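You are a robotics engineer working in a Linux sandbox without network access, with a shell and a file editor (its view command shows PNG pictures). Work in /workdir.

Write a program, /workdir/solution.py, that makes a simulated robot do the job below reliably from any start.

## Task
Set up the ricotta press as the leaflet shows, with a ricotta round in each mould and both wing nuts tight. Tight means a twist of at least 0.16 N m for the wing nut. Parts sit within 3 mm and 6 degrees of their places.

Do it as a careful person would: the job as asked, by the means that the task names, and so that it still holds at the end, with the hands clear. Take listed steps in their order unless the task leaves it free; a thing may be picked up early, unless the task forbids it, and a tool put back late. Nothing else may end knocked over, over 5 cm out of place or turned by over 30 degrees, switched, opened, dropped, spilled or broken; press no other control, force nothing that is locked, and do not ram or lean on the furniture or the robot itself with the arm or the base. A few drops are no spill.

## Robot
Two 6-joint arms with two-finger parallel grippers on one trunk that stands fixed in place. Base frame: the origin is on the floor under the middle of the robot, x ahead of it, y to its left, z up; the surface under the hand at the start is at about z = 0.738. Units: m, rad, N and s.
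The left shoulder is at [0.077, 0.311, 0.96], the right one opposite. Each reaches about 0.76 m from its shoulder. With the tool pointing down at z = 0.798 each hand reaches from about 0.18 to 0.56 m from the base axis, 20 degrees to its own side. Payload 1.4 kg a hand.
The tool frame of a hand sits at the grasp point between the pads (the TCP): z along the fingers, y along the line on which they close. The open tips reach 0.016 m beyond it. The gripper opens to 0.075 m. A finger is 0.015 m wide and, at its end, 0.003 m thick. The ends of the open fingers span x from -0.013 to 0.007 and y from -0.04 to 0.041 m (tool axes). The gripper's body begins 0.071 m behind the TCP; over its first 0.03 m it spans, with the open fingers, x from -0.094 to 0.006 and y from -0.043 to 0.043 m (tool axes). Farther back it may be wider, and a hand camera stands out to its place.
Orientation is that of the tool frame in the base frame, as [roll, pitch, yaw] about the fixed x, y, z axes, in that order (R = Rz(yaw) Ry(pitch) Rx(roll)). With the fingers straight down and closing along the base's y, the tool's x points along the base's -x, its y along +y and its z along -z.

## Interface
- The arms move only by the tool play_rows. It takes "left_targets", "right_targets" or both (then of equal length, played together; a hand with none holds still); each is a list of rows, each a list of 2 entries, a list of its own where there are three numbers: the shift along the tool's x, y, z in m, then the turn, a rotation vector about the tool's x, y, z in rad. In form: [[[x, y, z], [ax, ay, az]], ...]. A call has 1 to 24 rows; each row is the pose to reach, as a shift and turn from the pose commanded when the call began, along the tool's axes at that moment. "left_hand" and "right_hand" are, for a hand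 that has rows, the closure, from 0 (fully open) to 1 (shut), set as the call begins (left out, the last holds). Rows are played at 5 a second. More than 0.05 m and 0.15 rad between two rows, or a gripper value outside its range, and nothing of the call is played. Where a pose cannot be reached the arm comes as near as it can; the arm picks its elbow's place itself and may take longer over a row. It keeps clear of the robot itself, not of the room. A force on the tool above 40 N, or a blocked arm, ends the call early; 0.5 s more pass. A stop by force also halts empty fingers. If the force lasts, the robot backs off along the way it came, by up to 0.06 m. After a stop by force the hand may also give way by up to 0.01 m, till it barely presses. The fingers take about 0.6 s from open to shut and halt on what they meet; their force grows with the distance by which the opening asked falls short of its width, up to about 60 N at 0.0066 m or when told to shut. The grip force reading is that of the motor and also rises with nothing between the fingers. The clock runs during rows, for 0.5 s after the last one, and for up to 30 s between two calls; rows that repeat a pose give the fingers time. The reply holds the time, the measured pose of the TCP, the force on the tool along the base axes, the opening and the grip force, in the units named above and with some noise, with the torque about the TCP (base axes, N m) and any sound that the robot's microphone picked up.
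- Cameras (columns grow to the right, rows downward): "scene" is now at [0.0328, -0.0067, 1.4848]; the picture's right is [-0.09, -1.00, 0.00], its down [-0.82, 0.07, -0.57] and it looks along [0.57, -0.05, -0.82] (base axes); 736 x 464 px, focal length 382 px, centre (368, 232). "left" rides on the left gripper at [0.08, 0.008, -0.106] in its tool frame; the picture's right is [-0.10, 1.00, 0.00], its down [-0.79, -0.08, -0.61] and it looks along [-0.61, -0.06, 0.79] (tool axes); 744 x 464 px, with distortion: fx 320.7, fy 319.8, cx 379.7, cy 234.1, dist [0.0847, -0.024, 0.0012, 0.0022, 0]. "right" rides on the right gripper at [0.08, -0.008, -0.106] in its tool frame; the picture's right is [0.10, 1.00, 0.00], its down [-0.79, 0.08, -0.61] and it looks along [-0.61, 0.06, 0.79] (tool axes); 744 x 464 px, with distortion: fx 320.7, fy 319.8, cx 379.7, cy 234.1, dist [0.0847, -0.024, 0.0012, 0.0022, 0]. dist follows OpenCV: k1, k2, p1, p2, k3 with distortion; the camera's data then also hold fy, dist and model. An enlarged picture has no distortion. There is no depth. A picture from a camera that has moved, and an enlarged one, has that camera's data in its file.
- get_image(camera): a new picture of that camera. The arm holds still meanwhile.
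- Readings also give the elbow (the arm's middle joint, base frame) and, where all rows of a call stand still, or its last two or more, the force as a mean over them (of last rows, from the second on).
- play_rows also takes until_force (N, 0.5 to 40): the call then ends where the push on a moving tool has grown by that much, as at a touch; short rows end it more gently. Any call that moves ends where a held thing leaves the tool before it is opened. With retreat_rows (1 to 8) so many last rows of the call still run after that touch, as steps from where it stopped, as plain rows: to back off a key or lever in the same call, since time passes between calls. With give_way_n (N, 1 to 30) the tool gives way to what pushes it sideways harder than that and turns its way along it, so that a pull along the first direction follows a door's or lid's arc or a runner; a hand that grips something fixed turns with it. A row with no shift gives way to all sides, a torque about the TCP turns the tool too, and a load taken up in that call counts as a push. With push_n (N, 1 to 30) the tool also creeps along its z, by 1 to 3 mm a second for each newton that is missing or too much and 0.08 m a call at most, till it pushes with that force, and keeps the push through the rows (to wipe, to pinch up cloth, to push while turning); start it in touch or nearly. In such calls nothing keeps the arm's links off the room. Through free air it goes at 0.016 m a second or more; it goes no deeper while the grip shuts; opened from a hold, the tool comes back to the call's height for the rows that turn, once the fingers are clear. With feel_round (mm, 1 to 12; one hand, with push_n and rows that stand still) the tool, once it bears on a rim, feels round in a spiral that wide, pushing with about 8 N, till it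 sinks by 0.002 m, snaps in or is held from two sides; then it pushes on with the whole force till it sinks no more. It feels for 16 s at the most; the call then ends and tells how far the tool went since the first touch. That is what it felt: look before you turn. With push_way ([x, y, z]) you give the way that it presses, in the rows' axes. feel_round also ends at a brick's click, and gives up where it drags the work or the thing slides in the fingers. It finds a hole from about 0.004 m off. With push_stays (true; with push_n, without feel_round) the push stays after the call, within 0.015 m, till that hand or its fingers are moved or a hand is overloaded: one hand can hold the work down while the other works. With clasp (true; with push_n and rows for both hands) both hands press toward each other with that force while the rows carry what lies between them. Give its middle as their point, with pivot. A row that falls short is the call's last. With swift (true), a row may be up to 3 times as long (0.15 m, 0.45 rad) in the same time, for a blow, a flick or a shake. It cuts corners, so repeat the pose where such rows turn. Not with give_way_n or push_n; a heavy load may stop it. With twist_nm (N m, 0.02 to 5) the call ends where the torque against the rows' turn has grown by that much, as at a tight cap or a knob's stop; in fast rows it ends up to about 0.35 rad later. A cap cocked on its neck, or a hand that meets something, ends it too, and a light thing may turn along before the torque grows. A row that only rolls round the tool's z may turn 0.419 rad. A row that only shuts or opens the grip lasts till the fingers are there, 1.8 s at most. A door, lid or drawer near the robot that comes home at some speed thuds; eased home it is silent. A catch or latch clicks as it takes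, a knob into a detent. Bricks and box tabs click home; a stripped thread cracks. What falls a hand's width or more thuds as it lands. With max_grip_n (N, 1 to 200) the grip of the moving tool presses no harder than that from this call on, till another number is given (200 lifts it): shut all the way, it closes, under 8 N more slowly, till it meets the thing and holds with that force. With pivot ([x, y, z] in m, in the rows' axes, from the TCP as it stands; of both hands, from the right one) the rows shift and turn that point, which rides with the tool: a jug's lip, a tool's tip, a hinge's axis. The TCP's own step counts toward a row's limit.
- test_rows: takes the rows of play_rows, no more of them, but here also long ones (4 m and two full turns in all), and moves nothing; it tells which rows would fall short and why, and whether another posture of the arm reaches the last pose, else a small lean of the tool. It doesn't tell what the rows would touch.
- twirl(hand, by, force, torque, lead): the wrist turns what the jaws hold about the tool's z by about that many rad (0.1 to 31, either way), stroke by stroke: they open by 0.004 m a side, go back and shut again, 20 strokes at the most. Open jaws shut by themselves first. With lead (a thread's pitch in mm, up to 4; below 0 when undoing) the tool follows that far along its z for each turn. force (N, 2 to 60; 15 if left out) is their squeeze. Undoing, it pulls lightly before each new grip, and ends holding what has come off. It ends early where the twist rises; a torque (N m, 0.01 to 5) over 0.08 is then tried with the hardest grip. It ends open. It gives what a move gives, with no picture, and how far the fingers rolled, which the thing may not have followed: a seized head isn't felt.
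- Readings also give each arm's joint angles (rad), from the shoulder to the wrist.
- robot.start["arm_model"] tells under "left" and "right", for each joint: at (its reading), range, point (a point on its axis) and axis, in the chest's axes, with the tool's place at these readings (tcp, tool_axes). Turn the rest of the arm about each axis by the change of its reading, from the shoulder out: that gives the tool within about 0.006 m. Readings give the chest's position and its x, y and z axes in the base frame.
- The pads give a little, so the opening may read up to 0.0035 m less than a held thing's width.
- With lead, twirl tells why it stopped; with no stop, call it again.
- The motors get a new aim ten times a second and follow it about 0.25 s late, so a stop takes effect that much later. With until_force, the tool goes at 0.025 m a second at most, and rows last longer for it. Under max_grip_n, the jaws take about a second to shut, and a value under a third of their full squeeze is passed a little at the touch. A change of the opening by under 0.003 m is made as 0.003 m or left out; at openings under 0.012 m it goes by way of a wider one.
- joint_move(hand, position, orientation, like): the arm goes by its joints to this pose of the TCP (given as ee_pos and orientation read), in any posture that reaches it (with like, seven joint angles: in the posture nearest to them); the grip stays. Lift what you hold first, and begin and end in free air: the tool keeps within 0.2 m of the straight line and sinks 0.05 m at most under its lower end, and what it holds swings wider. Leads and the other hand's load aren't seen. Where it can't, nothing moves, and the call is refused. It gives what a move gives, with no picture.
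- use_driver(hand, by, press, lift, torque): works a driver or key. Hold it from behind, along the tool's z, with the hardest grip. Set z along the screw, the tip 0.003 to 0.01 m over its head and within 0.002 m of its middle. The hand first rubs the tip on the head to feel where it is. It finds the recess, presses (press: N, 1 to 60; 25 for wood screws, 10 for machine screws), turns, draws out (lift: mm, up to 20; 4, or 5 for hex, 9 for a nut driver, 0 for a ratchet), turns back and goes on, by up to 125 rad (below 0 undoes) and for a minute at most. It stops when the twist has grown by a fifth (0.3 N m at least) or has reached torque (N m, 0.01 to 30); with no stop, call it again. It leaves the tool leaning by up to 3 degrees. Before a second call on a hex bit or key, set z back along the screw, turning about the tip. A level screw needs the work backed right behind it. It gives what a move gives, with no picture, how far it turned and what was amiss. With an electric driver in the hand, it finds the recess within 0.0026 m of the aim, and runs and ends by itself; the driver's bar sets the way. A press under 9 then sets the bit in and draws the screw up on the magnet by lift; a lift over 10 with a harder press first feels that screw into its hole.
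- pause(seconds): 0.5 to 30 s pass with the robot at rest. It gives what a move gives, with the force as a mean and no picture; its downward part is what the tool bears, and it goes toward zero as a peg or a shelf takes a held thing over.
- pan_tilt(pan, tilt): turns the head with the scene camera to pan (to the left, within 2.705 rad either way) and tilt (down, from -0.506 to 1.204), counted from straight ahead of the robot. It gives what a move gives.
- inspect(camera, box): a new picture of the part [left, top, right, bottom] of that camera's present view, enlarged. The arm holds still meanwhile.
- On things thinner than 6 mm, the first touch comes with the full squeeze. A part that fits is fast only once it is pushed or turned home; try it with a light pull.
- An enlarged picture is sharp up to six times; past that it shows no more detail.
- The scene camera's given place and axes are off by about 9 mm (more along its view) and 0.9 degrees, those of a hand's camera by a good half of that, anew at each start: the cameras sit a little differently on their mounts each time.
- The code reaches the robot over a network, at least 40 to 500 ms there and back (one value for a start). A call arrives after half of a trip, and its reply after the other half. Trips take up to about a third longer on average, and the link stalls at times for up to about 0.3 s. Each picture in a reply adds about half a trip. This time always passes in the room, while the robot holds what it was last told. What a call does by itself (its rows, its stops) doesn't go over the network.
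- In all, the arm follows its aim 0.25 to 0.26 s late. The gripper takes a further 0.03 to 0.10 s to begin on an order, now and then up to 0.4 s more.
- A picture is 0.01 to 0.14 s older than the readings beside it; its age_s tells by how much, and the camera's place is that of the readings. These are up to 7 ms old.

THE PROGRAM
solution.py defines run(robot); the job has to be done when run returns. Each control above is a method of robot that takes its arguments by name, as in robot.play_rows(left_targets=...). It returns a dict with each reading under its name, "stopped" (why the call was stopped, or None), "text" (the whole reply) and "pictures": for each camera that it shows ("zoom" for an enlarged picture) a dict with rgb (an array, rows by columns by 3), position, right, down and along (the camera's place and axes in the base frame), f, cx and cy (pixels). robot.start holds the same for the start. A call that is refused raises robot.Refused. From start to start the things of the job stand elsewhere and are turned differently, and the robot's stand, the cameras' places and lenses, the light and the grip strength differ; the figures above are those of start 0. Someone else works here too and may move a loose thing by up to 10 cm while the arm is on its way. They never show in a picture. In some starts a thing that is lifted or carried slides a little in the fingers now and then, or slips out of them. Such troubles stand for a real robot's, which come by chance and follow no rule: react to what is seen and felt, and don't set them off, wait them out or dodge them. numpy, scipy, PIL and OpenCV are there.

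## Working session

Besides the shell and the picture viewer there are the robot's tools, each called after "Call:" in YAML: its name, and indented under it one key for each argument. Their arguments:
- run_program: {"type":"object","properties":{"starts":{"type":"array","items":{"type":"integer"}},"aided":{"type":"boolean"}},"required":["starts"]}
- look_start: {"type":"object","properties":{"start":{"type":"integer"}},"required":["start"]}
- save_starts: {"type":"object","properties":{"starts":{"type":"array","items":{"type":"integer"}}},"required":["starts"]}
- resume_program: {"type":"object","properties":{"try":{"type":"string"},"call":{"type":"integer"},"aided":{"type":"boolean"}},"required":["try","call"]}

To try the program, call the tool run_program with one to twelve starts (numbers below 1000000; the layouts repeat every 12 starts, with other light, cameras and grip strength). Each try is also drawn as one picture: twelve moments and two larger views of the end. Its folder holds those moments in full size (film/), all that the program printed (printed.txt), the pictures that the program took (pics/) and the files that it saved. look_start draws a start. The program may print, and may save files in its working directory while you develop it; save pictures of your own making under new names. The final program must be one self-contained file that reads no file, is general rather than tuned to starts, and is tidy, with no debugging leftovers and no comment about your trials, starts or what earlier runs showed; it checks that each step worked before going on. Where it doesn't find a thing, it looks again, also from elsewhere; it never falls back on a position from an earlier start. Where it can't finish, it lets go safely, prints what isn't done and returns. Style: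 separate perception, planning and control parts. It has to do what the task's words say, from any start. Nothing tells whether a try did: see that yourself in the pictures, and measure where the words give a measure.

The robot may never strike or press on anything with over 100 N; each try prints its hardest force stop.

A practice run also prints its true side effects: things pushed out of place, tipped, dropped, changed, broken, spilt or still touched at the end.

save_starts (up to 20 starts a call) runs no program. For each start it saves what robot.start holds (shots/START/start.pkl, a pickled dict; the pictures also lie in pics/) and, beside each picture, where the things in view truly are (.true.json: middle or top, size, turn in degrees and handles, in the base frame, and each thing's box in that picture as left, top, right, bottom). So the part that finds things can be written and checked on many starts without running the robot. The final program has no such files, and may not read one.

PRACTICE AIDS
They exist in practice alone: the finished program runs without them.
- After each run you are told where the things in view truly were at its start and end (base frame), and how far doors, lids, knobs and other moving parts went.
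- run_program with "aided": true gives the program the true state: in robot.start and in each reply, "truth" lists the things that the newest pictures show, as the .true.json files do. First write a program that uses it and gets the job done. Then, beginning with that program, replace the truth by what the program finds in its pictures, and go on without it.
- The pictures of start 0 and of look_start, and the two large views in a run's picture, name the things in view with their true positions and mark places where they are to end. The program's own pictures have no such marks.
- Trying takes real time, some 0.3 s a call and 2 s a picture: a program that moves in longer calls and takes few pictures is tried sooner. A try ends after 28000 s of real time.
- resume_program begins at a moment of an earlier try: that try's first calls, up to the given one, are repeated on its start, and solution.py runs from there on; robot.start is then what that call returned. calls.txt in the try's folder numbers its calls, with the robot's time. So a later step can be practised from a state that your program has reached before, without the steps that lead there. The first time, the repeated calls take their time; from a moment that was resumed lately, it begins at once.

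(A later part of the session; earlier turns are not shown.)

```bash
cd /workdir && cat dev/p4_shapes.py dev/p5_bench.py
```

```text
# ----------------------------------------------------------------------------
# Perception: the shapes of the parts.  Sizes are in millimetres at scale 1.
# ----------------------------------------------------------------------------
RING_X, RING_TOP, ROD_X, ROD_TOP = 40.0, 35.5, 100.0, 174.6
HEIGHT = {"mould": 60.0, "round": 44.0, "follower": 50.0, "bar": 16.0, "spacer": 20.0, "nut": 12.0}
WIDTH = {"mould": 58.0, "round": 48.6, "follower": 22.0, "bar": 32.0, "spacer": 20.0, "nut": 18.0, "rod": 7.8}
WING = [(8.5, 12.3), (18, 21.5), (22.5, 16.6), (17.5, 6), (9, 2.5)]
TRAY_FLOOR, TRAY_RIM = 4 * MM, 12 * MM


def rectangle(x, y, z):
    return [(x, y, z), (-x, y, z), (-x, -y, z), (x, -y, z), (x, y, z)]


def scaled_shape(scale, circles=(), walls=(), lines=(), tubes=(), blocks=(), hulls=()):
    k = scale * MM
    solids = [Tube(*(k * np.array(tube))) for tube in tubes] + [block(*(k * np.array(b))) for b in blocks]
    solids += [hull_of(k * np.array(corners)) for corners in hulls]
    return Shape(k * np.array(circles), k * np.array(walls), [k * np.array(line) for line in lines], solids)


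def part_shapes(scale):
    ends = (-1, 1)
    rings = [(29, 29.4), (29, 33.6), (33.8, 30), (33.8, 33.1), (35.5, 30.8), (35.5, 32.2)]
    wing = np.array(WING)
    wing_core = wing + 0.03 * (wing.mean(axis=0) - wing)
    return {
        "press": scaled_shape(
            scale, [(e * RING_X, z, r) for e in ends for z, r in rings],
            lines=[[(e * x, y, 34.85) for x, y in ((12, b), (a, b), (a, -b), (12, -b))]
                   for e in ends for a, b in ((83.4, 51.9), (81.5, 49.3))],
            tubes=[(32.5, 0, 34.9, 30.6, e * RING_X) for e in ends], blocks=[((-120, -68, 0), (120, 68, 26))]),
        "rod": scaled_shape(
            scale, [(0, 0, 3.12)], [(0, 3.9, -24, -1.5)], tubes=[(3.8, -ROD_TOP, -1.2)]),
        "mould": scaled_shape(
            scale, [(0, 0, 28.1), (0, 1.1, 29), (0, 59.15, 29), (0, 60, 28.1), (0, 60, 26.65), (0, 59.1, 25.8)],
            [(0, 29, 3, 57)], tubes=[(28.85, 1.2, 59, 25.95), (27.8, 0.2, 3.6)]),
        "round": scaled_shape(
            scale, [(0, 2.85, 24.3), (0, 41.05, 24.3), (0, 44, 21.8)], [(0, 24.3, 4, 40)],
            tubes=[(24, 0, 40.9), (21.4, 0, 43.7)]),
        "follower": scaled_shape(
            scale, [(0, 1.0, 25.2), (0, 7.7, 25.2), (0, 9, 24.1), (0, 49, 11), (0, 50, 10.05)],
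            [(0, 11, 12, 48), (0, 25.2, 1, 8)], tubes=[(25.05, 0, 7.6), (10.9, 0, 48.9)]),
        "bar": scaled_shape(
            scale, [(e * ROD_X, 16, 4.75) for e in ends],
            lines=[rectangle(116, 15.9, 0.2), rectangle(116, 15.9, 16)]
            + [[(x, y, 0), (x, y, 16)] for x in (-116, 116) for y in (-15.9, 15.9)],
            blocks=[((-115.9, -15.8, 0.3), (115.9, 15.8, 15.9))]),
        "spacer": scaled_shape(
            scale, [(0, 0.7, 10), (0, 18.95, 10), (0, 20, 9), (0, 20, 5.5), (0, 18.95, 4.5)], [(0, 10, 1, 19)],
            tubes=[(9.9, 0, 18.85, 4.6), (8.8, 0, 19.8, 5.7)]),
        "nut": scaled_shape(
            scale, [(0, 0, 4.9), (0, 0.65, 9), (0, 11.15, 9), (0, 12, 8.2), (0, 12, 5.15), (0, 11.15, 4.35)],
            [(0, 9, 1.5, 10.5)],
            lines=[[(e * x, y, z) for x, z in wing] for e in ends for y in (-1.7, 1.7)]
            + [[(e * x, -1.6, z), (e * x, 1.6, z)] for e in ends for x, z in wing[1:4]],
            tubes=[(8.9, 0.8, 11.05, 4.45), (8, 0, 11.8, 5.3)],
            hulls=[[(e * x, y, z) for x, z in wing_core for y in (-1.6, 1.6)] for e in ends]),
    }


def tray_shape(x, y):
    """A tray of this half length and half width: its floor, then its rim."""
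    rims = [block([-x, at, 0], [x, at + 0.008, TRAY_RIM]) for at in (-y, y - 0.008)]
    rims += [block([at, -y, 0], [at + 0.008, y, TRAY_RIM]) for at in (-x, x - 0.008)]
    return Shape(solids=[block([-x, -y, 0], [x, y, TRAY_FLOOR]), *rims])


def finger_shape(opening):
    """Both fingers as the hand's camera sees them, in the tool frame."""
    edges = [[(6.3, 3.36, 13), (6.39, 7.65, -11.4), (6.56, 15.27, -30)], [(7, 0.2, 14.72), (7, 1.8, 14.72)],
             [(4, 0, 15.7), (-4.66, 0, 15.7), (-17.25, 0, 1.92), (-36.98, 1.38, -20)]]
    return Shape(lines=[[(x * MM, sign * (opening / 2 + y * MM), z * MM) for x, y, z in edge]
                        for sign in (-1, 1) for edge in edges])


def finger_screen(opening):
    """Solids a little larger than the fingers and the gripper's body: what they hide."""
    solids = [block([-0.094, -0.06, -0.1], [0.008, 0.06, -0.068])]
    for sign in (-1, 1):
        for heights in ((0.0168, 0.002, -0.0114), (-0.0114, -0.045, -0.068)):
            corners = []
            for z in heights:
                back, thick = finger_section(z)
                corners.append(grid([back - MM, 0.0078], sign * (opening / 2 + np.array([-0.5 * MM, thick + MM])), [z]))
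            solids.append(hull_of(np.vstack(corners)))
    return Shape(solids=solids)

# ----------------------------------------------------------------------------
# Perception: what is where on the bench
# ----------------------------------------------------------------------------
ENDS = (-1, 1)
SEAT_X = {"mould": RING_X, "round": RING_X, "follower": RING_X, "bar": 0.0, "spacer": ROD_X, "nut": ROD_X}
SEAT_Z = {"mould": 26.3, "round": 30.0, "follower": 74.0, "bar": 124.0, "spacer": 140.0, "nut": 160.0}
THREAD_PITCH = 1.3
WORK_AREA = np.array([[0.22, -0.62], [0.76, 0.62]])
TABLE_GUESS = 0.741


class Trouble(Exception):
    """A step has not gone as it should."""


class ChangeOfPlan(Trouble):
    """A part lies otherwise than was planned for; where everything is, is still known."""


class Bench:
    """The press, the parts and the trays, in the frame that the scene camera gives.

    Blanks are places at which a hand has looked for a part in vain.
    """

    def __init__(self):
        self.table, self.scale, self.scale_doubt = TABLE_GUESS, 1.0, 0.025
        self.shapes = part_shapes(self.scale)
        self.press, self.trays, self.loose, self.seated = None, [], [], {}
        self.free_spots, self.blanks = [], []

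    def size(self, millimetres):
        return millimetres * MM * self.scale

    def body(self, kind, pose):
        return Body(self.shapes[kind], pose, kind)

    def rod(self, end):
        return self.body("rod", self.press.pose @ shifted(end * self.size(ROD_X), 0, self.size(ROD_TOP)))

    def seat(self, kind, end):
        return self.press.pose @ shifted(end * self.size(SEAT_X[kind]), 0, self.size(SEAT_Z[kind]))

    def mouth(self, kind, end):
        """The place where the foot of a part enters its seat."""
        if kind in ("round", "follower"):
            return self.seated["mould", end].place + self.size(HEIGHT["mould"]) * UP
        return apply(self.press.pose, self.size(np.array([end * SEAT_X[kind], 0, RING_TOP if kind == "mould" else ROD_TOP])))

    def assembly(self):
        return [self.press, *map(self.rod, ENDS), *self.seated.values()] if self.press else []

    def everything(self):
        return [*self.assembly(), *self.loose, *self.trays]

    def move_press(self, pose):
        motion = pose @ inverse(self.press.pose)
        for body in (self.press, *self.seated.values()):
            body.pose = motion @ body.pose

    def turn_nut(self, end, angle):
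        """Note that a nut has turned, and so run along its thread."""
        nut = self.seated["nut", end]
        rise = max(self.size(THREAD_PITCH) * angle / (2 * np.pi), self.seat("nut", end)[2, 3] - nut.place[2])
        nut.pose = raised(nut.pose @ turned(2, angle), rise)

    def rescale(self, scale, eye):
        """Take the parts to be of another size, and so at another distance from the scene camera."""
        factor, self.scale, self.shapes = scale / self.scale, scale, part_shapes(scale)
        self.table, self.scale_doubt = eye[2] + factor * (self.table - eye[2]), 0.005
        self.free_spots = [eye + factor * (spot - eye) for spot in self.free_spots]
        for body in (self.press, *self.seated.values(), *self.loose, *self.trays):
            body.pose = rigid(body.pose[:3, :3], eye + factor * (body.place - eye))
            body.shape = self.shapes.get(body.kind, body.shape)

    def open_seats(self, kind):
        return [end for end in ([0] if kind == "bar" else ENDS) if (kind, end) not in self.seated]

    def middle(self, part):
        return apply(part.pose, self.size(HEIGHT[part.kind]) / 2 * UP)

    def turned_over(self, part):
        return part.at(part.pose @ shifted(z=self.size(HEIGHT[part.kind])) @ turned(0, np.pi))

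    def over_rim(self, points):
        """Whether any of these points lies over or in the rim of a tray."""
        points = np.column_stack([points[:, :2], np.full(len(points), self.table + TRAY_RIM - MM)])
        return any(tray.distance(points).min() < MM for tray in self.trays)

    def floor_at(self, place):
        """The height of the table, a tray or the press's base, whichever is under place."""
        point = np.array([[*place[:2], self.table + 2 * MM]])
        if self.press.distance(point)[0] <= 0:
            return self.table + self.size(SEAT_Z["mould"])
        return self.table + TRAY_FLOOR * any(tray.distance(point)[0] <= 0 for tray in self.trays)

    def resting(self, part, place):
        """The part, turned as it is, with its middle over place and its lowest edge on the floor."""
        drop = part.points[:, 2].min() - self.floor_at(place)
        return part.at(shifted(*(place - self.middle(part))[:2], -drop) @ part.pose)

    def landed(self, part, view):
        """The part moved along the line of sight to where it rests on the press, a tray or the table."""
        middle = self.middle(part)
        for floor in self.table + np.array([self.size(SEAT_Z["mould"]), TRAY_FLOOR, 0]):
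            place = view.on_level(view.project(middle), floor + middle[2] - part.points[:, 2].min())[0]
            if self.floor_at(place) > floor - MM:
                break
        return self.resting(part, place)

    def is_on_press(self, part):
        return self.floor_at(self.middle(part)) > self.table + TRAY_RIM

    def missing(self, kind):
        return len(self.open_seats(kind)) - sum(part.kind == kind for part in self.loose)


class Camera:
    """Takes enlarged pictures of given points."""

    def __init__(self, link, name, picture):
        self.link, self.name, self.wide = link, name, View(picture)
        self.distortion = picture["dist"][:2] if "dist" in picture else (0.0, 0.0)

    def pixels(self, local):
        flat = np.clip(local[:, :2] / np.maximum(local[:, 2:], 0.02), -1.2, 1.2)
        squared = np.sum(flat ** 2, axis=1, keepdims=True)
        return self.wide.centre + self.wide.focal * flat * (
            1 + self.distortion[0] * squared + self.distortion[1] * squared ** 2)

    def enlarge(self, local):
        """A picture that takes in these points, given in the camera's own frame."""
        size = self.wide.size
        pixels = np.clip(self.pixels(local), 0, size)
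        low, high = pixels.min(axis=0), pixels.max(axis=0)
        half = size / 2 * np.clip(np.max((high - low) / size), 0.2, 1.0)
        middle = np.clip((low + high) / 2, half, size - half)
        box = [float(edge) for edge in (*(middle - half), *(middle + half))]
        return View(self.link.call("inspect", camera=self.name, box=box)["pictures"]["zoom"])


def box_around(bodies, margin):
    """Corner points of the room that the bodies' edges take up, with a margin."""
    corners = []
    for body in bodies:
        points = body.shape.points
        corners.append(apply(body.pose, grid(*zip(points.min(axis=0) - margin, points.max(axis=0) + margin))))
    return np.vstack(corners)


def tile(middle, half):
    return middle + grid([-half, half], [-half, half], [0, 0.05])


class Surveyor:
    """Finds the press and the trays with the scene camera."""

    def __init__(self, link, bench, pan, tilt):
        self.bench = bench
        link.call("pan_tilt", pan=pan, tilt=tilt)
        self.camera = Camera(link, "scene", link.call("get_image", camera="scene")["pictures"]["scene"])
        self.eye = self.camera.wide.eye

    def view_of(self, points):
        return self.camera.enlarge(apply(inverse(self.camera.wide.pose), points))

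    def find_press(self, scales):
        """Sweep the middle of the table for the drip tray; its size in the picture gives the scale."""
        bench, found = self.bench, []
        for y in (0.0, 0.2, -0.2):
            middle = np.array([0.48, y, bench.table])
            view, shapes = self.view_of(tile(middle, 0.27)), {part_shapes(s)["press"]: s for s in scales}
            for body in sweep(view, shapes, bench.size(34.5), middle, 0.3, np.arange(0, 180, 5) * DEG, 3, shrink=3):
                fit = refine([view], [body], body.pose, [0.02, 0.02, 0.03, 0.01, 0.01, 0.05])
                found.append((fit.score, shapes[body.shape], fit.motion @ body.pose))
            score, scale, pose = max(found, key=lambda entry: entry[0])
            if score > 0.42:
                factor = (self.eye[2] - bench.table) / (self.eye[2] - pose[2, 3])
                return upright(self.eye + factor * (pose[:3, 3] - self.eye), yaw_of(pose)), scale * factor
        return None

    def survey_press(self):
        """Find the press; tells whether it is seen."""
        bench = self.bench
        found = not bench.seated and self.find_press([bench.scale] if bench.press else np.linspace(0.9, 1.1, 6))
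        if found:
            pose, scale = found
            if not bench.press:
                bench.scale, bench.shapes = scale, part_shapes(scale)
            bench.press = bench.body("press", pose)
        return bool(found or bench.press and self.follow_press())

    def follow_press(self):
        """Find the press again, with what is on it, near where it was."""
        bench = self.bench
        for spread, turns in ((0.008, [0]), (0.05, np.arange(-60, 61, 4) * DEG)):
            view = self.view_of(box_around(bench.assembly(), 0.02 + 2 * spread))
            fit = search([view], bench.assembly(), bench.press.pose,
                         [spread, spread, 0.004, 0.01, 0.01, 5 * spread], turns=turns)
            if fit.score > 0.36:
                pose = fit.motion @ bench.press.pose
                place = view.on_level(view.project(pose[:3, 3]), bench.table)[0]
                bench.move_press(upright(place, yaw_of(pose)))
                return True
        return False

    def survey_trays(self):
        """The trays are the large blue patches."""
        bench = self.bench
        middle = np.array([0.5, 0.0, bench.table + TRAY_RIM])
        view = self.view_of(grid(*WORK_AREA.T, [bench.table]))
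        top = view.from_above(middle, 0.66, cell=2 * MM)
        red, _, blue = cv2.GaussianBlur(top.rgb.astype(np.float32), (0, 0), 1).transpose(2, 0, 1)
        blueness = (blue - red) / (blue + red + 10)
        middle_rows = blueness[len(blue) * 2 // 5:len(blue) * 3 // 5]
        mask = np.uint8(blueness > np.percentile(middle_rows, 92) - 0.1)
        mask = cv2.morphologyEx(mask, cv2.MORPH_OPEN, np.ones((3, 3)))
        bench.trays, beside = [], np.ones_like(mask)
        for contour in cv2.findContours(mask, cv2.RETR_EXTERNAL, cv2.CHAIN_APPROX_SIMPLE)[0]:
            box = cv2.boxPoints(cv2.minAreaRect(contour))
            corners = top.on_level(box, middle[2])
            long, wide = sorted((corners[1] - corners[0], corners[2] - corners[1]), key=norm, reverse=True)
            if 0.2 < norm(long) < 0.45 and 0.09 < norm(wide) < 0.3:
                pose = upright([*corners.mean(axis=0)[:2], bench.table], np.arctan2(long[1], long[0]))
                bench.trays.append(Body(tray_shape(norm(long) / 2, norm(wide) / 2), pose, "tray"))
                cv2.fillConvexPoly(beside, box.astype(np.int32), 0)
        bench.free_spots = self.find_free_spots(top, mask > beside, beside)

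    @staticmethod
    def find_free_spots(top, bare_tray, beside):
        """Places in the view from above with nothing but bare tray, or bare table near a tray, around them."""
        def inset(mask):
            return cv2.distanceTransform(np.uint8(mask), cv2.DIST_L2, 3) / top.focal

        away = inset(beside)
        around = (away > 0.01) & (away < 0.06)
        if not around.any():
            return []
        colour = np.log(cv2.blur(top.rgb.astype(np.float32), (5, 5)) + 10)
        table = np.linalg.norm(colour - np.median(colour[around], axis=0), axis=2) < 0.45
        free = (inset(table & (away > 0)) > 0.045) & (away < 0.1) | (inset(bare_tray) > 0.036)
        return top.on_level(10 * np.argwhere(free[::10, ::10])[:, ::-1], top.eye[2] - 1)


class PartFinder:
    """Finds loose parts in the pictures that view_of takes: first roughly in tiles, then close up."""

    EDGE_HEIGHT = {"mould": 60, "round": 43, "bar": 16, "follower": 8, "spacer": 20, "nut": 12}
    LEAST_SCORE = {"mould": 0.36, "round": 0.36, "bar": 0.4, "follower": 0.3, "spacer": 0.39, "nut": 0.28}
    LEANS = {"mould": (0, 15, 90, 180), "round": (0, 15, 90), "bar": (0, 15), "follower": (0, 20, 105),
             "spacer": (0, 45, 90), "nut": (0, 20, 90)}
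    ROLLS = {("nut", 20): (0, 90), ("nut", 90): (-16, 0, 16)}

    def __init__(self, bench, view_of, middles, half, colours):
        self.bench, self.view_of, self.half, self.colours = bench, view_of, half, colours
        self.tiles = [(view_of(tile(middle, half)), middle) for middle in middles]

    def find(self, kind, number, fallen=False):
        """Add up to so many parts of a kind to the bench's loose ones."""
        bench, tried, found = self.bench, [], []
        guess = self.guess_fallen if fallen else self.guess_standing
        guesses = [each for view, middle in self.tiles if number > 0 for each in guess(view, middle, kind)]
        for _, place in sorted(guesses, key=lambda entry: -entry[0]):
            if len(tried) < number + 4 and (fallen or len(found) < number) and self.is_vacant(place, tried):
                score, part, colour = self.identify(kind, place)
                tried.append(part)
                if score > self.LEAST_SCORE[kind] and self.is_vacant(bench.middle(part), [each for _, each in found]):
                    found.append((score, part))
                    self.colours.setdefault(kind, colour)
        bench.loose += [part for _, part in sorted(found, key=lambda entry: -entry[0])[:number]]

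    def is_vacant(self, place, more=()):
        return all(body.distance(place[None])[0] > 0.004 for body in [*self.bench.assembly(), *self.bench.loose, *more])

    def fitted(self, view, part, blurs):
        """The part laid onto the picture's edges and then on the floor; with its score and the evidence for it."""
        bench, others = self.bench, [*self.bench.assembly(), *self.bench.loose]
        lean = 1e-4 + 0.03 * np.sin(lean_of(part.pose)) + 0.24 * abs(np.sin(2 * lean_of(part.pose)))
        fit = refine([view], [part], rigid(None, bench.middle(part)), [0.004, 0.004, 0.003, lean, lean, 0.15],
                     others, blurs=blurs)
        part = part.at(fit.motion @ part.pose)
        score, evidence = view.support_for(part, others, 0.4)
        if part.kind in self.colours and part.kind != "nut":
            score -= 0.6 * max(norm(view.colour_of(part) - self.colours[part.kind]) - 0.45, 0)
        score -= 0.08 * any(norm(blank - bench.middle(part)) < 0.02 for blank in bench.blanks)
        return score, evidence, bench.landed(part, view)

    def guess_standing(self, view, middle, kind):
        bench, guesses = self.bench, []
        yaws = np.arange(0, 180, 3) * DEG if kind == "bar" else [0]
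        height = bench.size(self.EDGE_HEIGHT[kind])
        for body in sweep(view, [bench.shapes[kind]], height, middle, self.half + 0.01, yaws, 8):
            for yaw in np.arange(0, 180, 15) * DEG if kind == "nut" else [0]:
                part = bench.body(kind, body.pose @ turned(2, yaw))
                if self.is_vacant(bench.middle(part)):
                    guesses.append((self.fitted(view, part, (2, 1.5, 1.2))[0], bench.middle(part)))
        return guesses

    def guess_fallen(self, view, middle, kind):
        maps = view.edge_maps(2, ignored=[*self.bench.assembly(), *self.bench.loose])
        seeds = [seed for place in middle + self.half * grid([-0.58, 0, 0.58], [-0.5, 0, 0.5], [0])
                 for seed in self.seeds(view, maps, kind, place, 0.36 * self.half)[:4]]
        fits = [self.fitted(view, part, (3, 2, 1.5, 1.2)) for part in seeds]
        return [(score, self.bench.middle(part)) for score, _, part in fits]

    def seeds(self, view, maps, kind, place, radius):
        """A part in all the ways that it may rest, each at its likeliest spot near place; the likeliest first."""
        bench, seeds = self.bench, []
        reach = int(radius * view.focal / norm(place - view.eye) / 2)
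        for lean in self.LEANS[kind]:
            step = 4 if kind == "bar" else 15 if kind == "nut" or 30 < lean < 150 else 60 if lean % 180 else 360
            for yaw, pitch, roll in grid(np.arange(0, 360, step), [lean], self.ROLLS.get((kind, lean), [0])) * DEG:
                part = bench.resting(bench.body(kind, turned(2, yaw) @ turned(0, pitch) @ turned(2, roll)), place)
                middle, (_, pixels, normals) = bench.middle(part), view.outline([part], spacing=4)
                if len(pixels) > 20:
                    score, cell = peaks_of(correlate(maps, pixels, normals, 2, reach), 1)[0]
                    spot = view.on_level(view.project(middle) + 2 * (cell - reach), middle[2])[0]
                    seeds.append((score, part.at(rigid(None, spot - middle) @ part.pose)))
        return [bench.landed(part, view) for _, part in sorted(seeds, key=lambda seed: -seed[0])]

    def identify(self, kind, place):
        """How well a part of this kind is seen close up at place, and how it rests there."""
        half = 0.13 if kind == "bar" else 0.05
        view = self.view_of(place + grid([-half, half], [-half, half], [0]))
        seeds = self.seeds(view, view.edge_maps(2), kind, place, 0.015)
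        standing = [part for part in seeds if lean_of(part.pose) < 0.01] or [self.bench.body(kind, upright(place))]
        fits = [self.fitted(view, part, (4, 2, 1.5, 1.2)) for part in standing[:3] + seeds[:8]]
        score, _, part = max(fits, key=lambda fit: fit[1] * (1.25 if lean_of(fit[2].pose) < 0.01 else 1))
        return score, part, view.colour_of(part)
```

```bash
cd /workdir && cat dev/p8_skills.py
```

```text
# ----------------------------------------------------------------------------
# Control: what one arm does with the help of its camera
# ----------------------------------------------------------------------------
GRIP_FORCE = {"mould": 14, "round": 4, "follower": 25, "bar": 45, "spacer": 25, "nut": 40, "rod": 60}
PAD_GIVE = 0.9 * MM
BLOCKED = 0.02
NUT_START = 8.0
SNUG_TWIST, FIRM_TWIST, FULL_TWIST = 0.12, 0.22, 0.3


class Worker:
    """One arm with its camera."""

    def __init__(self, link, side, bench, planner):
        self.bench, self.planner = bench, planner
        self.hand = Hand(link, side)
        self.eye = Eye(self.hand, bench, link.robot.start["pictures"][side])

    # Getting about

    def way_to(self, goal):
        """Waypoints to goal; a hand that is hemmed in first edges up and towards its shoulder."""
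        hand = self.hand
        for attempt in range(4):
            way = self.planner.route(hand, goal)
            if way:
                return way
            hand.nudge(0.02 * UP - 0.01 * attempt * level(bearing(hand.side, hand.place)))
        self.planner.snags.append(goal)
        raise Trouble(f"there is no free way for the {hand.side} arm")

    def follow(self, way):
        self.hand.go(way, 0.025 if self.hand.held else 0.032)

    def travel(self, goal):
        self.follow(self.way_to(goal))
        self.hand.settle(goal, tries=1)

    def approach_press(self, goal):
        """Travel to a pose at the press, with a look at it before the room gets tight and one on arrival."""
        way = self.way_to(goal)
        looks = [[*way[:number], pose] for number, leg in enumerate(zip([self.hand.pose, *way], way[:-1]))
                 for pose in poses_along(leg, 0.02, 0.2) if self.eye.would_see(pose, goal[:3, 3] - 0.08 * UP)]
        if looks and apart(self.hand.pose, goal)[0] > 0.08:
            self.follow(looks[-1])
            self.sight_press()
            way = self.way_to(goal)
        self.follow(way)
        self.hand.settle(goal, tries=1)
        self.sight_press()

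    def park(self):
        goal = park_pose(self.hand.side)
        if apart(self.hand.pose, goal)[0] > 0.04:
            self.follow(self.way_to(goal))

    def break_off(self):
        """Get clear after trouble, keeping hold of a part that is still in the fingers."""
        hand = self.hand
        hand.relax()
        if hand.held:
            width = hand.shut(GRIP_FORCE[hand.held.kind])
            to_rod = min(self.bench.rod(end).distance(apply(hand.pose, [PAD]))[0] for end in ENDS)
            if width < (0.01 if to_rod < 0.01 else 1.5 * MM):
                hand.held = None
        if hand.held:
            self.withdraw(0.0)
        elif hand.gripping:
            hand.open_to(hand.opening + 0.025)
        hand.doubt = np.maximum(hand.doubt, [0.012, 2 * DEG])
        self.park()

    # Looking

    def calibrate(self):
        """Look at the open fingers, against one background or another."""
        for turn in (0, 0.5, -0.5):
            if not self.eye.calibrated and not self.hand.held:
                self.hand.open_to(FULL_OPENING)
                self.travel(park_pose(self.hand.side) @ turned(2, turn))
                self.eye.calibrate()

    def sight_press(self):
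        """Find where the hand is from the press with all that is on it, if enough of that is in view."""
        eye, assembly = self.eye, self.bench.assembly()
        view = eye.view_of(box_around(assembly, 0.01 + 2 * self.hand.doubt[0]))
        if len(view.outline(assembly, eye.in_hand())[0]) > 60 and not eye.locate(view, assembly):
            raise Trouble("the press is not where it was")

    def sight(self, part):
        """Find a loose part from where the hand is, among its neighbours."""
        hand, eye, bench, axis = self.hand, self.eye, self.bench, part.pose[:3, 2]
        group = [body for body in [*bench.loose, *bench.assembly()] if norm(body.place - part.place) < 0.14]
        view = eye.view_of(box_around([part], 0.03 + 2 * hand.doubt[0]))
        if not eye.locate(view, group, least=0.25) or not eye.find_again(view, part):
            bench.blanks.append(bench.middle(part))
            raise Trouble(f"the {part.kind} is not where it was")
        if axis @ part.pose[:3, 2] < 0:
            raise ChangeOfPlan(f"the {part.kind} lies the other way round")

    def check_grasp(self, spread, also=()):
        """See how the held part lies in the fingers, in a view that also takes in some more points."""
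        view = self.eye.view_of(np.vstack([box_around([self.hand.carried()], 3 * spread), *also]))
        if self.eye.weigh_up_grasp(view, spread) < 0.3:
            raise Trouble(f"the {self.hand.held.kind} is not seen in the fingers")
        return view

    def sight_seat(self, end):
        """Look closely at the held part and the seat under it."""
        hand, eye, bench, kind = self.hand, self.eye, self.bench, self.hand.held.kind
        rods = [bench.rod(each) for each in ENDS]
        around = bench.mouth(kind, end) + grid([-1, 1], [-1, 1], [-1, 0]) * (bench.size(WIDTH[kind]) / 2 + 0.012)
        view = self.check_grasp(1.5 * MM, box_around(rods, 0.012) if kind == "bar" else around)
        if not eye.locate(view, bench.assembly()):
            raise Trouble("the press is not where it was")
        if kind in PEEK:
            eye.centre_on(min(rods, key=lambda rod: norm(rod.place - hand.place)))

    def judge(self, part, end):
        """See whether a part sits in its seat, and note it as seated or loose; tells whether it is there at all."""
        self.bench.seated.pop((part.kind, end), None)
        verdict = self.eye.judge_seat(part)
        if verdict == "seated":
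            self.bench.seated[part.kind, end] = part
        elif verdict == "askew":
            self.bench.loose.append(part)
        return verdict != "absent"

    def as_seated(self, kind, end):
        return self.bench.body(kind, raised(self.bench.seat(kind, end), self.bench.size(NUT_START) * (kind == "nut")))

    def review(self, kind, end):
        """Look whether a missing part has ended up in this seat."""
        self.hand.open_to(self.planner.jaw_gap(kind))
        self.approach_press(self.planner.viewing(self.hand, kind, end)[1])
        self.judge(self.as_seated(kind, end), end)

    # Taking

    def close_in(self, goal):
        """Cover the last stretch to a grip without a shake."""
        hand = self.hand
        hand.go([between(hand.pose, goal, 1 - 0.004 / max(apart(hand.pose, goal)[0], 0.004))], 0.008)
        for _ in range(2):
            if apart(hand.pose, goal)[0] > MM and norm(hand.strain[:3]) < BLOCKED:
                hand.go([goal], 0.004)
        if norm(hand.strain[:3]) >= BLOCKED:
            self.planner.snags.append(goal)
            raise Trouble("the fingers meet something on the way to a grip")

    def take(self, part, tool):
        """Grip a loose part with the tool at this pose; tells the width between the fingers."""
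        hand, bench, grip = self.hand, self.bench, inverse(part.pose) @ tool
        hand.open_to(self.planner.jaw_gap(part.kind))
        self.travel(backed_off(tool, LOOK_DISTANCE))
        self.sight(part)
        hand.settle(backed_off(part.pose @ grip, GRIP_DEPTH[part.kind] * MM + 0.02))
        self.sight(part)
        self.close_in(part.pose @ grip)
        grasp = inverse(hand.pose) @ part.pose
        width = hand.shut(GRIP_FORCE[part.kind]) + PAD_GIVE
        leeway = 1.5 * MM + (0.02 + 2 * bench.scale_doubt) * width
        if not -leeway - 2 * MM < width - self.planner.grip_width(part) < leeway:
            self.planner.snags.append(hand.pose)
            raise Trouble(f"the fingers did not close on the {part.kind}")
        bench.loose.remove(part)
        hand.held, hand.grasp = part, shifted(y=-grasp[1, 3]) @ grasp
        return width

    def withdraw(self, least):
        """Raise the held part by so much at least, and clear of a seat that it stands in."""
        hand, bench, part = self.hand, self.bench, self.hand.carried()
        mouths = [bench.mouth(part.kind, end) for end in bench.open_seats(part.kind)]
        rises = [mouth[2] + 0.014 - part.points[:, 2].min() for mouth in mouths
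                 if norm((mouth - bench.middle(part))[:2]) < 0.03]
        hand.go([raised(hand.pose, max([least, *rises]))], 0.008)

    def lift(self):
        self.withdraw(0.03)
        self.check_grasp(2.5 * MM)

    # Putting

    def tool_for(self, place, heading=None):
        """The tool's pose that has the held part upright at place."""
        hand = self.hand
        tool = holding(hand.grasp, place, heading_of(hand.pose) if heading is None else heading)
        if hand.held.kind == "bar":
            tool = swung(tool, place, wrapped(yaw_of(self.bench.press.pose) - yaw_of(tool @ hand.grasp), np.pi))
        return tool

    def put(self, end):
        """Bring the held part into its seat and let go of it."""
        hand, bench, kind = self.hand, self.bench, self.hand.held.kind

        def peek():
            return self.tool_for(self.planner.peek_place(hand, kind, bench.mouth(kind, end), heading), heading)

        heading = self.planner.putting(hand, kind, hand.grasp, end)[1]
        self.approach_press(raised(peek(), 0.008))
        for _ in range(4):
            hand.settle(peek())
            self.sight_seat(end)
            mouth = bench.mouth(kind, end)
            above = self.tool_for(mouth + 0.008 * UP)
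            if hand.margin(above) < 0:
                raise Trouble(f"the {kind} lies too askew in the fingers")
            hand.settle(above, 0.8 * MM, lever=0.15 if kind == "bar" else 0.04)
            if self.lower_into(end, mouth):
                return self.release(end)
            hand.relax()
            self.withdraw(0.0)
            self.check_grasp(2.5 * MM)
        self.planner.snags.append(self.tool_for(mouth))
        raise Trouble(f"the {kind} does not go into its seat")

    def lower_into(self, end, mouth):
        """Lower the held part, and work it loose where it sticks; tells whether it got home."""
        hand, kind = self.hand, self.hand.held.kind
        home = self.bench.seat(kind, end)[2, 3] + (0.006 if kind == "bar" else 0.004)
        lowest = home - 0.016
        if kind == "round":
            lowest = mouth[2] + 0.003 - (lowest_tip(hand.pose, hand.opening) - hand.carried().place[2])
            home = lowest + 0.004
        elif kind == "nut":
            home = mouth[2] - 0.002
        heights = [np.inf] * 2
        while True:
            self.sink(mouth, lowest)
            foot = hand.carried().place
            if foot[2] > mouth[2] + 0.007:
                self.planner.snags.append(hand.pose)
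                raise Trouble(f"the hand meets something on the way to the {kind}'s seat")
            if foot[2] < home and norm((foot - mouth)[:2]) > 0.007:
                return False
            if foot[2] < home and (kind != "nut" or len(heights) > 2 and self.is_caught()):
                return True
            if foot[2] > heights[-2] - 0.002:
                return False
            hand.nudge([*(mouth - foot)[:2] * (foot[2] > mouth[2] - 0.004), -0.006 - hand.strain[2]])
            hand.play(spiralled(hand.pose, 0.007 if foot[2] > heights[-1] - 0.002 else 0.005))
            heights.append(foot[2])

    def is_caught(self):
        """Whether the held part is kept from moving to either side, as by a rod through it."""
        hand, places = self.hand, []
        hand.relax()
        way = 0.008 * hand.pose[:3, 1]
        for share in (1, -2, 1):
            hand.nudge(share * way)
            places.append(hand.place)
        return norm(places[0] - places[1]) < 0.0085

    def sink(self, mouth, lowest):
        """Steer the held part down to the mouth, then let it slide on until it bears on something.

        The bar is wagged on its way, since its far end may catch without being felt.
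        """
        hand, follows = self.hand, True
        for _ in range(30):
            foot = hand.carried().place[2]
            most = 0.016 if foot > mouth[2] + 0.005 else 0.012 if follows else 0.008
            if foot < lowest + 0.5 * MM or -hand.strain[2] > most:
                break
            step = min(2.5 * MM if abs(foot - mouth[2]) < 0.01 else 0.005, foot - lowest + 0.5 * MM)
            if foot > mouth[2] + MM:
                hand.go([self.tool_for([*mouth[:2], foot - step])], 0.004)
            elif hand.held.kind == "bar" and foot < mouth[2] - MM:
                hand.play(wagged(hand.pose, hand.place - 0.13 * level(heading_of(hand.pose)), min(step, 0.004)))
            else:
                hand.nudge(-step * UP, step=0.003)
            follows = foot - hand.carried().place[2] > 0.4 * step

    def let_go(self):
        hand, kind = self.hand, self.hand.held.kind
        hand.relax()
        hand.open_to(max(self.planner.jaw_gap(kind), hand.opening + 0.008))
        hand.held = None
        hand.go([backed_off(hand.pose, GRIP_DEPTH[kind] * MM + 0.025)], 0.012)

    def release(self, end):
        """Let go of the held part and see how it sits in its seat."""
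        kind = self.hand.held.kind
        part = self.as_seated(kind, end)
        if kind == "nut":
            part.pose = upright(part.place, yaw_of(self.hand.carried().pose))
        self.let_go()
        self.bench.seated[kind, end] = part
        try:
            self.sight_press()
        finally:
            del self.bench.seated[kind, end]
        if not self.judge(part, end):
            raise Trouble(f"the {kind} is not seen in its seat")

    def set_down(self):
        """Lower the held part onto a free spot until it bears there, and let go of it."""
        hand = self.hand
        if hand.held:
            tool = self.planner.setting_down(hand)
            self.travel(raised(tool, 0.03))
            hand.bear_down(tool[2, 3] - 0.015)
            self.let_go()

    # Screwing

    def screw(self, end):
        """Run a nut down its rod in half turns and tighten it; tells the twist reached."""
        hand, nut = self.hand, self.bench.seated["nut", end]
        tilt, frictions, snug = self.planner.turning(hand, nut)[0], [], False

        def tool():
            return self.planner.wound_up(hand, nut, tilt)

        hand.open_to(FULL_OPENING)
        self.approach_press(raised(tool(), 0.03))
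        hand.settle(raised(tool(), 0.004))
        for number in range(24):
            self.sight_nut(end, 30 if number else 90)
            if apart(hand.pose, tool())[1] > 0.5:
                hand.swing(nut.place, self.swing_to(heading_of(tool())), 0.14)
            if apart(hand.pose, tool())[0] > 2 * MM or apart(hand.pose, tool())[1] > 3 * DEG:
                hand.settle(tool())
            if abs(hand.shut(GRIP_FORCE["nut"]) + PAD_GIVE - self.bench.size(WIDTH["nut"])) > 3 * MM:
                raise Trouble("the fingers did not close on the nut")
            start = heading_of(hand.pose)
            stroke = self.swing_to(bearing(hand.side, nut.place) + (-STROKE[0] if snug else STROKE[1]))
            twist = self.tighten(nut, stroke, np.median(frictions or [0.08])) if snug else 0
            if not snug:
                snug = hand.swing(nut.place, stroke, 0.13, sink=1.5 * MM, twist_nm=SNUG_TWIST)
                frictions += [] if snug else [hand.read("moment")[2]]
            elif twist < SNUG_TWIST:
                snug = False
            self.bench.turn_nut(end, 15 * DEG * snug - self.swing_to(start))
            hand.relax()
            hand.open_to(FULL_OPENING)
            if twist >= FIRM_TWIST:
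                hand.go([raised(hand.pose, 0.03)], 0.012)
                if nut.place[2] > self.bench.seat("nut", end)[2, 3] + 3 * MM:
                    raise Trouble("the nut jams before it is down")
                return twist
            hand.swing(nut.place, self.swing_to(heading_of(tool())), 0.28, swift=True)
        raise Trouble("the nut does not come tight")

    def swing_to(self, heading):
        """The turn about the vertical from the hand's heading to this one, by the way that the wrist allows."""
        ahead = bearing(self.hand.side, self.hand.place)
        return wrapped(heading - ahead) - wrapped(heading_of(self.hand.pose) - ahead)

    def sight_nut(self, end, degrees):
        """See how the nut's wings stand, within so many degrees of what is expected."""
        bench, nut = self.bench, self.bench.seated["nut", end]
        view = self.eye.view_of(box_around([nut], 0.02))
        if not self.eye.locate(view, [nut, bench.seated["spacer", end], bench.seated["bar", 0]]):
            raise Trouble("the press is not where it was")
        fit = search([view], [nut], nut.pose, [0.3 * MM, 0.3 * MM, MM, 0.002, 0.002, 0.6 * degrees * DEG],
                     [body for body in bench.assembly() if body is not nut], np.arange(-degrees, degrees + 1, 10) * DEG)
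        if fit.score < 0.3:
            raise Trouble("the nut is not to be seen on its rod")
        bench.turn_nut(end, yaw_of(fit.motion))

    def tighten(self, nut, stroke, friction):
        """Turn on in small steps until the twist is full or has been firm for a long way; tells the twist."""
        twists, turn = [0.0], 0.0
        while turn > stroke:
            step = (-1 if max(twists) > 0.16 or turn < -32 * DEG and twists[-1] > SNUG_TWIST else -4) * DEG
            self.hand.swing(nut.place, step, 0.1, hold=3)
            twists.append(self.hand.read("moment")[2] - friction)
            turn += step
            if twists[-1] >= FULL_TWIST or sum(twist >= FIRM_TWIST for twist in twists) >= 40:
                return max(twists)
        return min(twists[-3:])

    # Hauling

    def grip_rod(self, tool):
        hand = self.hand
        hand.open_to(0.055)
        for pose in (self.planner.overview(hand), backed_off(tool, 0.08)):
            self.travel(pose)
            self.sight_press()
        hand.settle(backed_off(tool, 0.06), 3 * MM)
        self.close_in(tool)
        if abs(hand.shut(GRIP_FORCE["rod"]) - self.bench.size(WIDTH["rod"])) > 2 * MM:
            raise Trouble("the fingers did not close on the rod")

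    def haul(self, end, presses):
        """Lift the press a little by a rod, draw it through these poses as far as it follows, and set it down."""
        hand = self.hand
        tools = self.planner.hauling(hand, end, presses)[0]
        self.grip_rod(tools[0])
        height = hand.place[2] + 0.004
        for _ in range(6):
            if hand.place[2] < height and hand.strain[2] < 0.04:
                hand.nudge(0.008 * UP)
        for before, tool, press in zip(tools, tools[1:], presses[1:]):
            if norm(hand.strain[:2]) < 0.05:
                hand.nudge(np.array([*tool[:2, 3], height]) - hand.place, difference(tool, before)[3:], 0.008)
                self.bench.move_press(press)
        hand.relax()
        hand.bear_down(height - 0.02)
        hand.relax()
        hand.open_to(0.055)
        hand.go([backed_off(hand.pose, 0.075)], 0.015)
```

```bash
cd /workdir && cat dev/p9_job.py dev/p8_hand.py
```

```text
# ----------------------------------------------------------------------------
# The job
# ----------------------------------------------------------------------------
ORDER = ("mould", "round", "follower", "bar", "spacer", "nut")
HEAD_POSES = ((0.0, 1.0), (0.3, 0.9), (-0.3, 0.9))
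ATTEMPTS = 12


class Job:
    """Puts the parts on the press in the leaflet's order and tightens the nuts."""

    def __init__(self, robot):
        self.link, self.bench = Link(robot), Bench()
        self.planner = Planner(self.bench)
        self.workers = [Worker(self.link, side, self.bench, self.planner) for side in SIDES]
        self.surveyor, self.colours, self.twists = None, {}, {}
        self.tries_with_grasp = 0

    def holder(self):
        return next((worker for worker in self.workers if worker.hand.held), None)

    def missing(self, kind):
        holder = self.holder()
        return self.bench.missing(kind) - (holder is not None and holder.hand.held.kind == kind)

    def clear_for(self, worker):
        for other in self.workers:
            if other is not worker:
                other.park()

    def survey(self):
        """With the hands out of the way, find the press, the trays and the loose parts afresh."""
        self.clear_for(None)
        for pan, tilt in HEAD_POSES:
            if not self.bench.press:
                self.surveyor = Surveyor(self.link, self.bench, pan, tilt)
            if self.surveyor.survey_press():
                break
        else:
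            raise Trouble("the press is not to be seen")
        self.surveyor.survey_trays()
        self.bench.loose, finder = [], self.finder()
        for kind in finder.EDGE_HEIGHT:
            finder.find(kind, self.missing(kind))

    def finder(self):
        middles = [np.array([0.49, y, self.bench.table + TRAY_FLOOR]) for y in (0.36, 0.0, -0.36)]
        return PartFinder(self.bench, self.surveyor.view_of, middles, 0.24, self.colours)

    def hunt(self, kind):
        """Look for missing parts: in their seats, lying about, and from the sides of the press."""
        for end in self.bench.open_seats(kind):
            worth, worker = best_of((self.planner.viewing(each.hand, kind, end)[0], each) for each in self.workers)
            if self.missing(kind) and worth > FEASIBLE:
                self.clear_for(worker)
                worker.review(kind, end)
        if self.missing(kind):
            self.clear_for(None)
            self.finder().find(kind, self.missing(kind), fallen=True)
        for worker in self.workers:
            if self.missing(kind):
                pose, middles = self.planner.lookout(worker.hand)
                self.clear_for(worker)
                worker.hand.open_to(FULL_OPENING)
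                worker.approach_press(pose)
                PartFinder(self.bench, worker.eye.view_of, middles, 0.1, {}).find(kind, self.missing(kind), fallen=True)

    def bring_press_near(self):
        """Draw the press to where both arms reach it."""
        for moves in range(7):
            move = HaulPlanner(self.bench).next_move()
            if move is None:
                break
            worker = max(self.workers, key=lambda each: self.planner.hauling(each.hand, *move)[1])
            self.clear_for(worker)
            worker.haul(*move)
            worker.park()
            if not self.surveyor.survey_press():
                raise Trouble("the press is not to be seen")
        if moves:
            self.survey()

    def choose(self, kind):
        """The part and the seat to go on with, so that the next part has a good way too; and who grips it how."""
        parts = [body for body in self.bench.loose if body.kind == kind]
        parts = list(filter(self.bench.is_on_press, parts)) or parts
        if not parts:
            raise Trouble(f"no {kind} is to be seen")
        options = {(part, end): best_of((*self.planner.fetching(each.hand, part, end), each) for each in self.workers)
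                   for part in parts for end in self.bench.open_seats(kind)}

        def merit(pair):
            worths = [options[other][0] for other in options
                      if other == pair or (other[0] is not pair[0] and other[1] != pair[1])]
            return min(worths) + 0.01 * max(worths), -options[pair][0]

        part, end = max(options, key=merit)
        _, tool, worker = options[part, end]
        if tool is None:
            _, tool, worker = best_of((*self.planner.righting(each.hand, part), each) for each in self.workers)
        if tool is None:
            raise Trouble(f"a {kind} lies where it cannot be gripped")
        return part, end, worker, tool

    def fetch(self, kind):
        """Pick up a part of this kind; tells the seat that it is meant for."""
        part, end, worker, tool = self.choose(kind)
        self.clear_for(worker)
        width, self.tries_with_grasp = worker.take(part, tool), 0
        if kind == "mould" and self.bench.scale_doubt > 0.01:
            self.rescale(width / (WIDTH[kind] * MM), worker.hand)
        worker.lift()
        return end

    def rescale(self, scale, hand):
        """Take the parts' size from the width of a gripped one."""
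        eye, factor = self.surveyor.eye, scale / self.bench.scale
        self.bench.rescale(scale, eye)
        hand.held.shape = self.bench.shapes[hand.held.kind]
        for worker in self.workers:
            worker.hand.offset += (factor - 1) * (hand.place - eye)
            worker.hand.doubt = np.maximum(worker.hand.doubt, [0.005, DEG])

    def install(self, kind):
        """Bring one part into its seat, or else set it down so that it can be gripped better."""
        if not self.holder() and self.missing(kind):
            self.hunt(kind)
        if self.bench.open_seats(kind):
            meant = None if self.holder() else self.fetch(kind)
            worker = self.holder()
            worths = {end: self.planner.putting(worker.hand, kind, worker.hand.grasp, end)[0]
                      for end in self.bench.open_seats(kind)}
            end = meant if worths.get(meant, -9) > FEASIBLE else max(worths, key=worths.get)
            self.tries_with_grasp += 1
            if worths[end] > FEASIBLE and self.tries_with_grasp <= 2:
                worker.put(end)
            else:
                worker.set_down()
                self.survey()

    def tighten(self, end):
        nut = self.bench.seated["nut", end]
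        worker = max(self.workers, key=lambda each: self.planner.turning(each.hand, nut)[1])
        self.clear_for(worker)
        self.twists[end] = worker.screw(end)

    def get_ready(self):
        for worker in self.workers:
            worker.break_off()
        for worker in self.workers:
            worker.calibrate()
        self.survey()
        if self.bench.open_seats("bar") and not self.holder():
            self.bring_press_near()

    def work(self):
        for kind in ORDER:
            for _ in range(8):
                if self.bench.open_seats(kind):
                    with suppress(ChangeOfPlan):
                        self.install(kind)
            if self.bench.open_seats(kind):
                raise Trouble(f"a {kind} will not sit in its seat")
        for end in ENDS:
            if end not in self.twists:
                self.tighten(end)

    def stand_down(self):
        """Set down what is held and get the hands clear."""
        for worker in self.workers:
            for step in (worker.break_off, worker.set_down, worker.park):
                try:
                    step()
                except Trouble as trouble:
                    print(f"Trouble while standing down: {trouble}.")

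    def report(self):
        undone = [f"{len(self.bench.open_seats(kind))} x {kind} not in place"
                  for kind in ORDER if self.bench.open_seats(kind)]
        if len(self.twists) < len(ENDS):
            print("Not done: " + ", ".join([*undone, f"{len(ENDS) - len(self.twists)} x nut not tight."]))
        else:
            print("Done: the press is set up; twists on the nuts {:.2f} and {:.2f} N m.".format(*self.twists.values()))

    def run(self):
        try:
            for _ in range(ATTEMPTS):
                try:
                    self.get_ready()
                    return self.work()
                except (Trouble, ValueError, cv2.error) as trouble:
                    print(f"Trouble: {trouble}.")
        finally:
            self.stand_down()
            self.report()
# ----------------------------------------------------------------------------
# Control: one arm with its gripper
# ----------------------------------------------------------------------------
class Link:
    """The robot's controls, with the newest readings kept at hand."""

    def __init__(self, robot):
        self.robot, self.readings = robot, dict(robot.start)

    def call(self, control, **arguments):
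        try:
            reply = getattr(self.robot, control)(**arguments)
        except self.robot.Refused as refusal:
            raise Trouble(f"{control} was refused: {refusal}") from refusal
        self.readings.update(reply)
        return reply


class Hand:
    """Moves one gripper in the bench's frame.

    The readings are off by a shift of the wrist and by a turn about it that
    swings along with the arm's plane.  The hand's camera measures both; doubt
    is how far they may have drifted since.
    """

    def __init__(self, link, side):
        self.link, self.side = link, side
        self.offset, self.skew = np.zeros(3), np.eye(3)
        self.doubt = np.array([0.018, 3 * DEG])
        self.aim = self.reading
        self.free_lag = np.zeros(6)
        self.gripping, self.held, self.grasp = False, None, np.eye(4)

    def read(self, name):
        return np.array(self.link.readings[f"{self.side}_{name}"], float)

    @property
    def opening(self):
        return float(self.read("opening"))

    @property
    def reading(self):
        return rigid(Rotation.from_euler("xyz", self.read("orientation")).as_matrix(), self.read("ee_pos"))

    def plane_of(self, wrist):
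        return turned(2, bearing(self.side, wrist))[:3, :3]

    @property
    def pose(self):
        wrist = apply(self.reading, WRIST_IN_TOOL)
        plane = self.plane_of(wrist)
        return rigid(plane @ self.skew @ plane.T @ self.reading[:3, :3], wrist + self.offset) @ shifted(*-WRIST_IN_TOOL)

    @property
    def place(self):
        return self.pose[:3, 3]

    def as_read(self, pose):
        wrist = apply(pose, WRIST_IN_TOOL) - self.offset
        plane = self.plane_of(wrist)
        return rigid(plane @ self.skew.T @ plane.T @ pose[:3, :3], wrist) @ shifted(*-WRIST_IN_TOOL)

    def seen_at(self, pose):
        wrist = apply(self.reading, WRIST_IN_TOOL)
        plane = self.plane_of(wrist)
        self.skew = plane.T @ pose[:3, :3] @ self.reading[:3, :3].T @ plane
        self.offset = apply(pose, WRIST_IN_TOOL) - wrist

    def carried(self, tool=None):
        """The held part where it is now, or where it would be with the tool at another pose."""
        return self.held.at((self.pose if tool is None else tool) @ self.grasp)

    def margin(self, pose):
        return reach_margin(self.side, self.as_read(pose))

    def play(self, poses, hold=1, **options):
        """Shift the arm's aim as the tool would go from its present pose through these poses.

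        Tells whether a rising torque ended the move; any other stop is trouble.
        """
        start, was = self.reading, np.eye(4)
        limits = np.array([0.049, 0.147]) * (3 if options.get("swift") else 1)
        steps = poses_along([was, *(inverse(start) @ self.as_read(pose) for pose in poses)], *limits)
        steps += steps[-1:] * hold
        for first in range(0, len(steps), 24):
            chunk = [inverse(was) @ step for step in steps[first:first + 24]]
            rows = [[twist[:3].tolist(), twist[3:].tolist()] for twist in map(to_twist, chunk)]
            reply = self.link.call("play_rows", **{f"{self.side}_targets": rows}, **options)
            was, self.aim = was @ chunk[-1], self.aim @ chunk[-1]
            if reply["stopped"] or "out of reach" in reply["text"]:
                self.aim = displaced(self.reading, self.free_lag)
            if reply["stopped"]:
                break
        distance, angle = apart(start, self.reading)
        growth = np.array([0.04 * distance + 0.002 * angle, 0.08 * distance + 0.02 * angle])
        self.doubt = np.maximum(self.doubt, np.minimum(self.doubt + growth, [0.008, 1.5 * DEG]))
        if reply["stopped"] and "torque grew" not in reply["stopped"]:
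            raise Trouble(f"the {self.side} arm {reply['stopped']}")
        return bool(reply["stopped"])

    def go(self, waypoints, step=0.03, ending=()):
        """Move through free air."""
        self.play([*poses_along([self.pose, *waypoints], step, 0.14, eased=True), *ending])

    def settle(self, goal, tolerance=2 * MM, lever=0.04, tries=4):
        """Go to a pose; a dying shake at the end frees the joints of their friction."""
        for _ in range(tries):
            aim = displaced(goal, -self.strain)
            self.go([aim], 0.014, shaken(aim))
            self.free_lag = self.lag()
            miss = difference(goal, self.pose)
            if norm(miss[:3] * [1, 1, 0.4]) < tolerance and norm(miss[3:] * [0.5, 0.5, 1]) * lever < tolerance:
                break

    def lag(self):
        return difference(self.aim, self.reading)

    @property
    def strain(self):
        """How far the aim has run ahead of the tool since it last hung free: a shift and a turn."""
        return self.lag() - self.free_lag

    def nudge(self, shift, turn=(0, 0, 0), step=0.006):
        goal = displaced(self.pose, np.concatenate([shift, turn]))
        self.play(poses_along([self.pose, goal], step, 0.1))

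    def swing(self, centre, angle, step, sink=0.0, **options):
        """Turn about the vertical through centre; tells whether a rising torque ended it."""
        count = int(abs(angle) / step) + 1
        shares = np.arange(1, count + 1) / count
        return self.play([shifted(z=-sink * k) @ swung(self.pose, centre, angle * k) for k in shares], **options)

    def bear_down(self, lowest):
        """Sink until the hand or its load bears on something."""
        for _ in range(20):
            if self.strain[2] > -0.011 and self.place[2] > lowest:
                self.nudge(-0.005 * UP, step=0.003)

    def relax(self):
        """Take the strain out of the arm."""
        strain = self.strain
        self.nudge(-strain[:3], -strain[3:])

    def open_to(self, width):
        self.gripping = False
        self.play([self.pose], **{f"{self.side}_hand": float(np.clip(1 - width / FULL_OPENING, 0, 1))})

    def shut(self, force):
        """Close the fingers with this force and tell how far apart they came to rest."""
        self.gripping = True
        for _ in range(10):
            before = self.opening
            self.play([self.pose], hold=3, max_grip_n=force, **{f"{self.side}_hand": 1.0})
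            if abs(self.opening - before) < 0.4 * MM:
                break
        return self.opening
```

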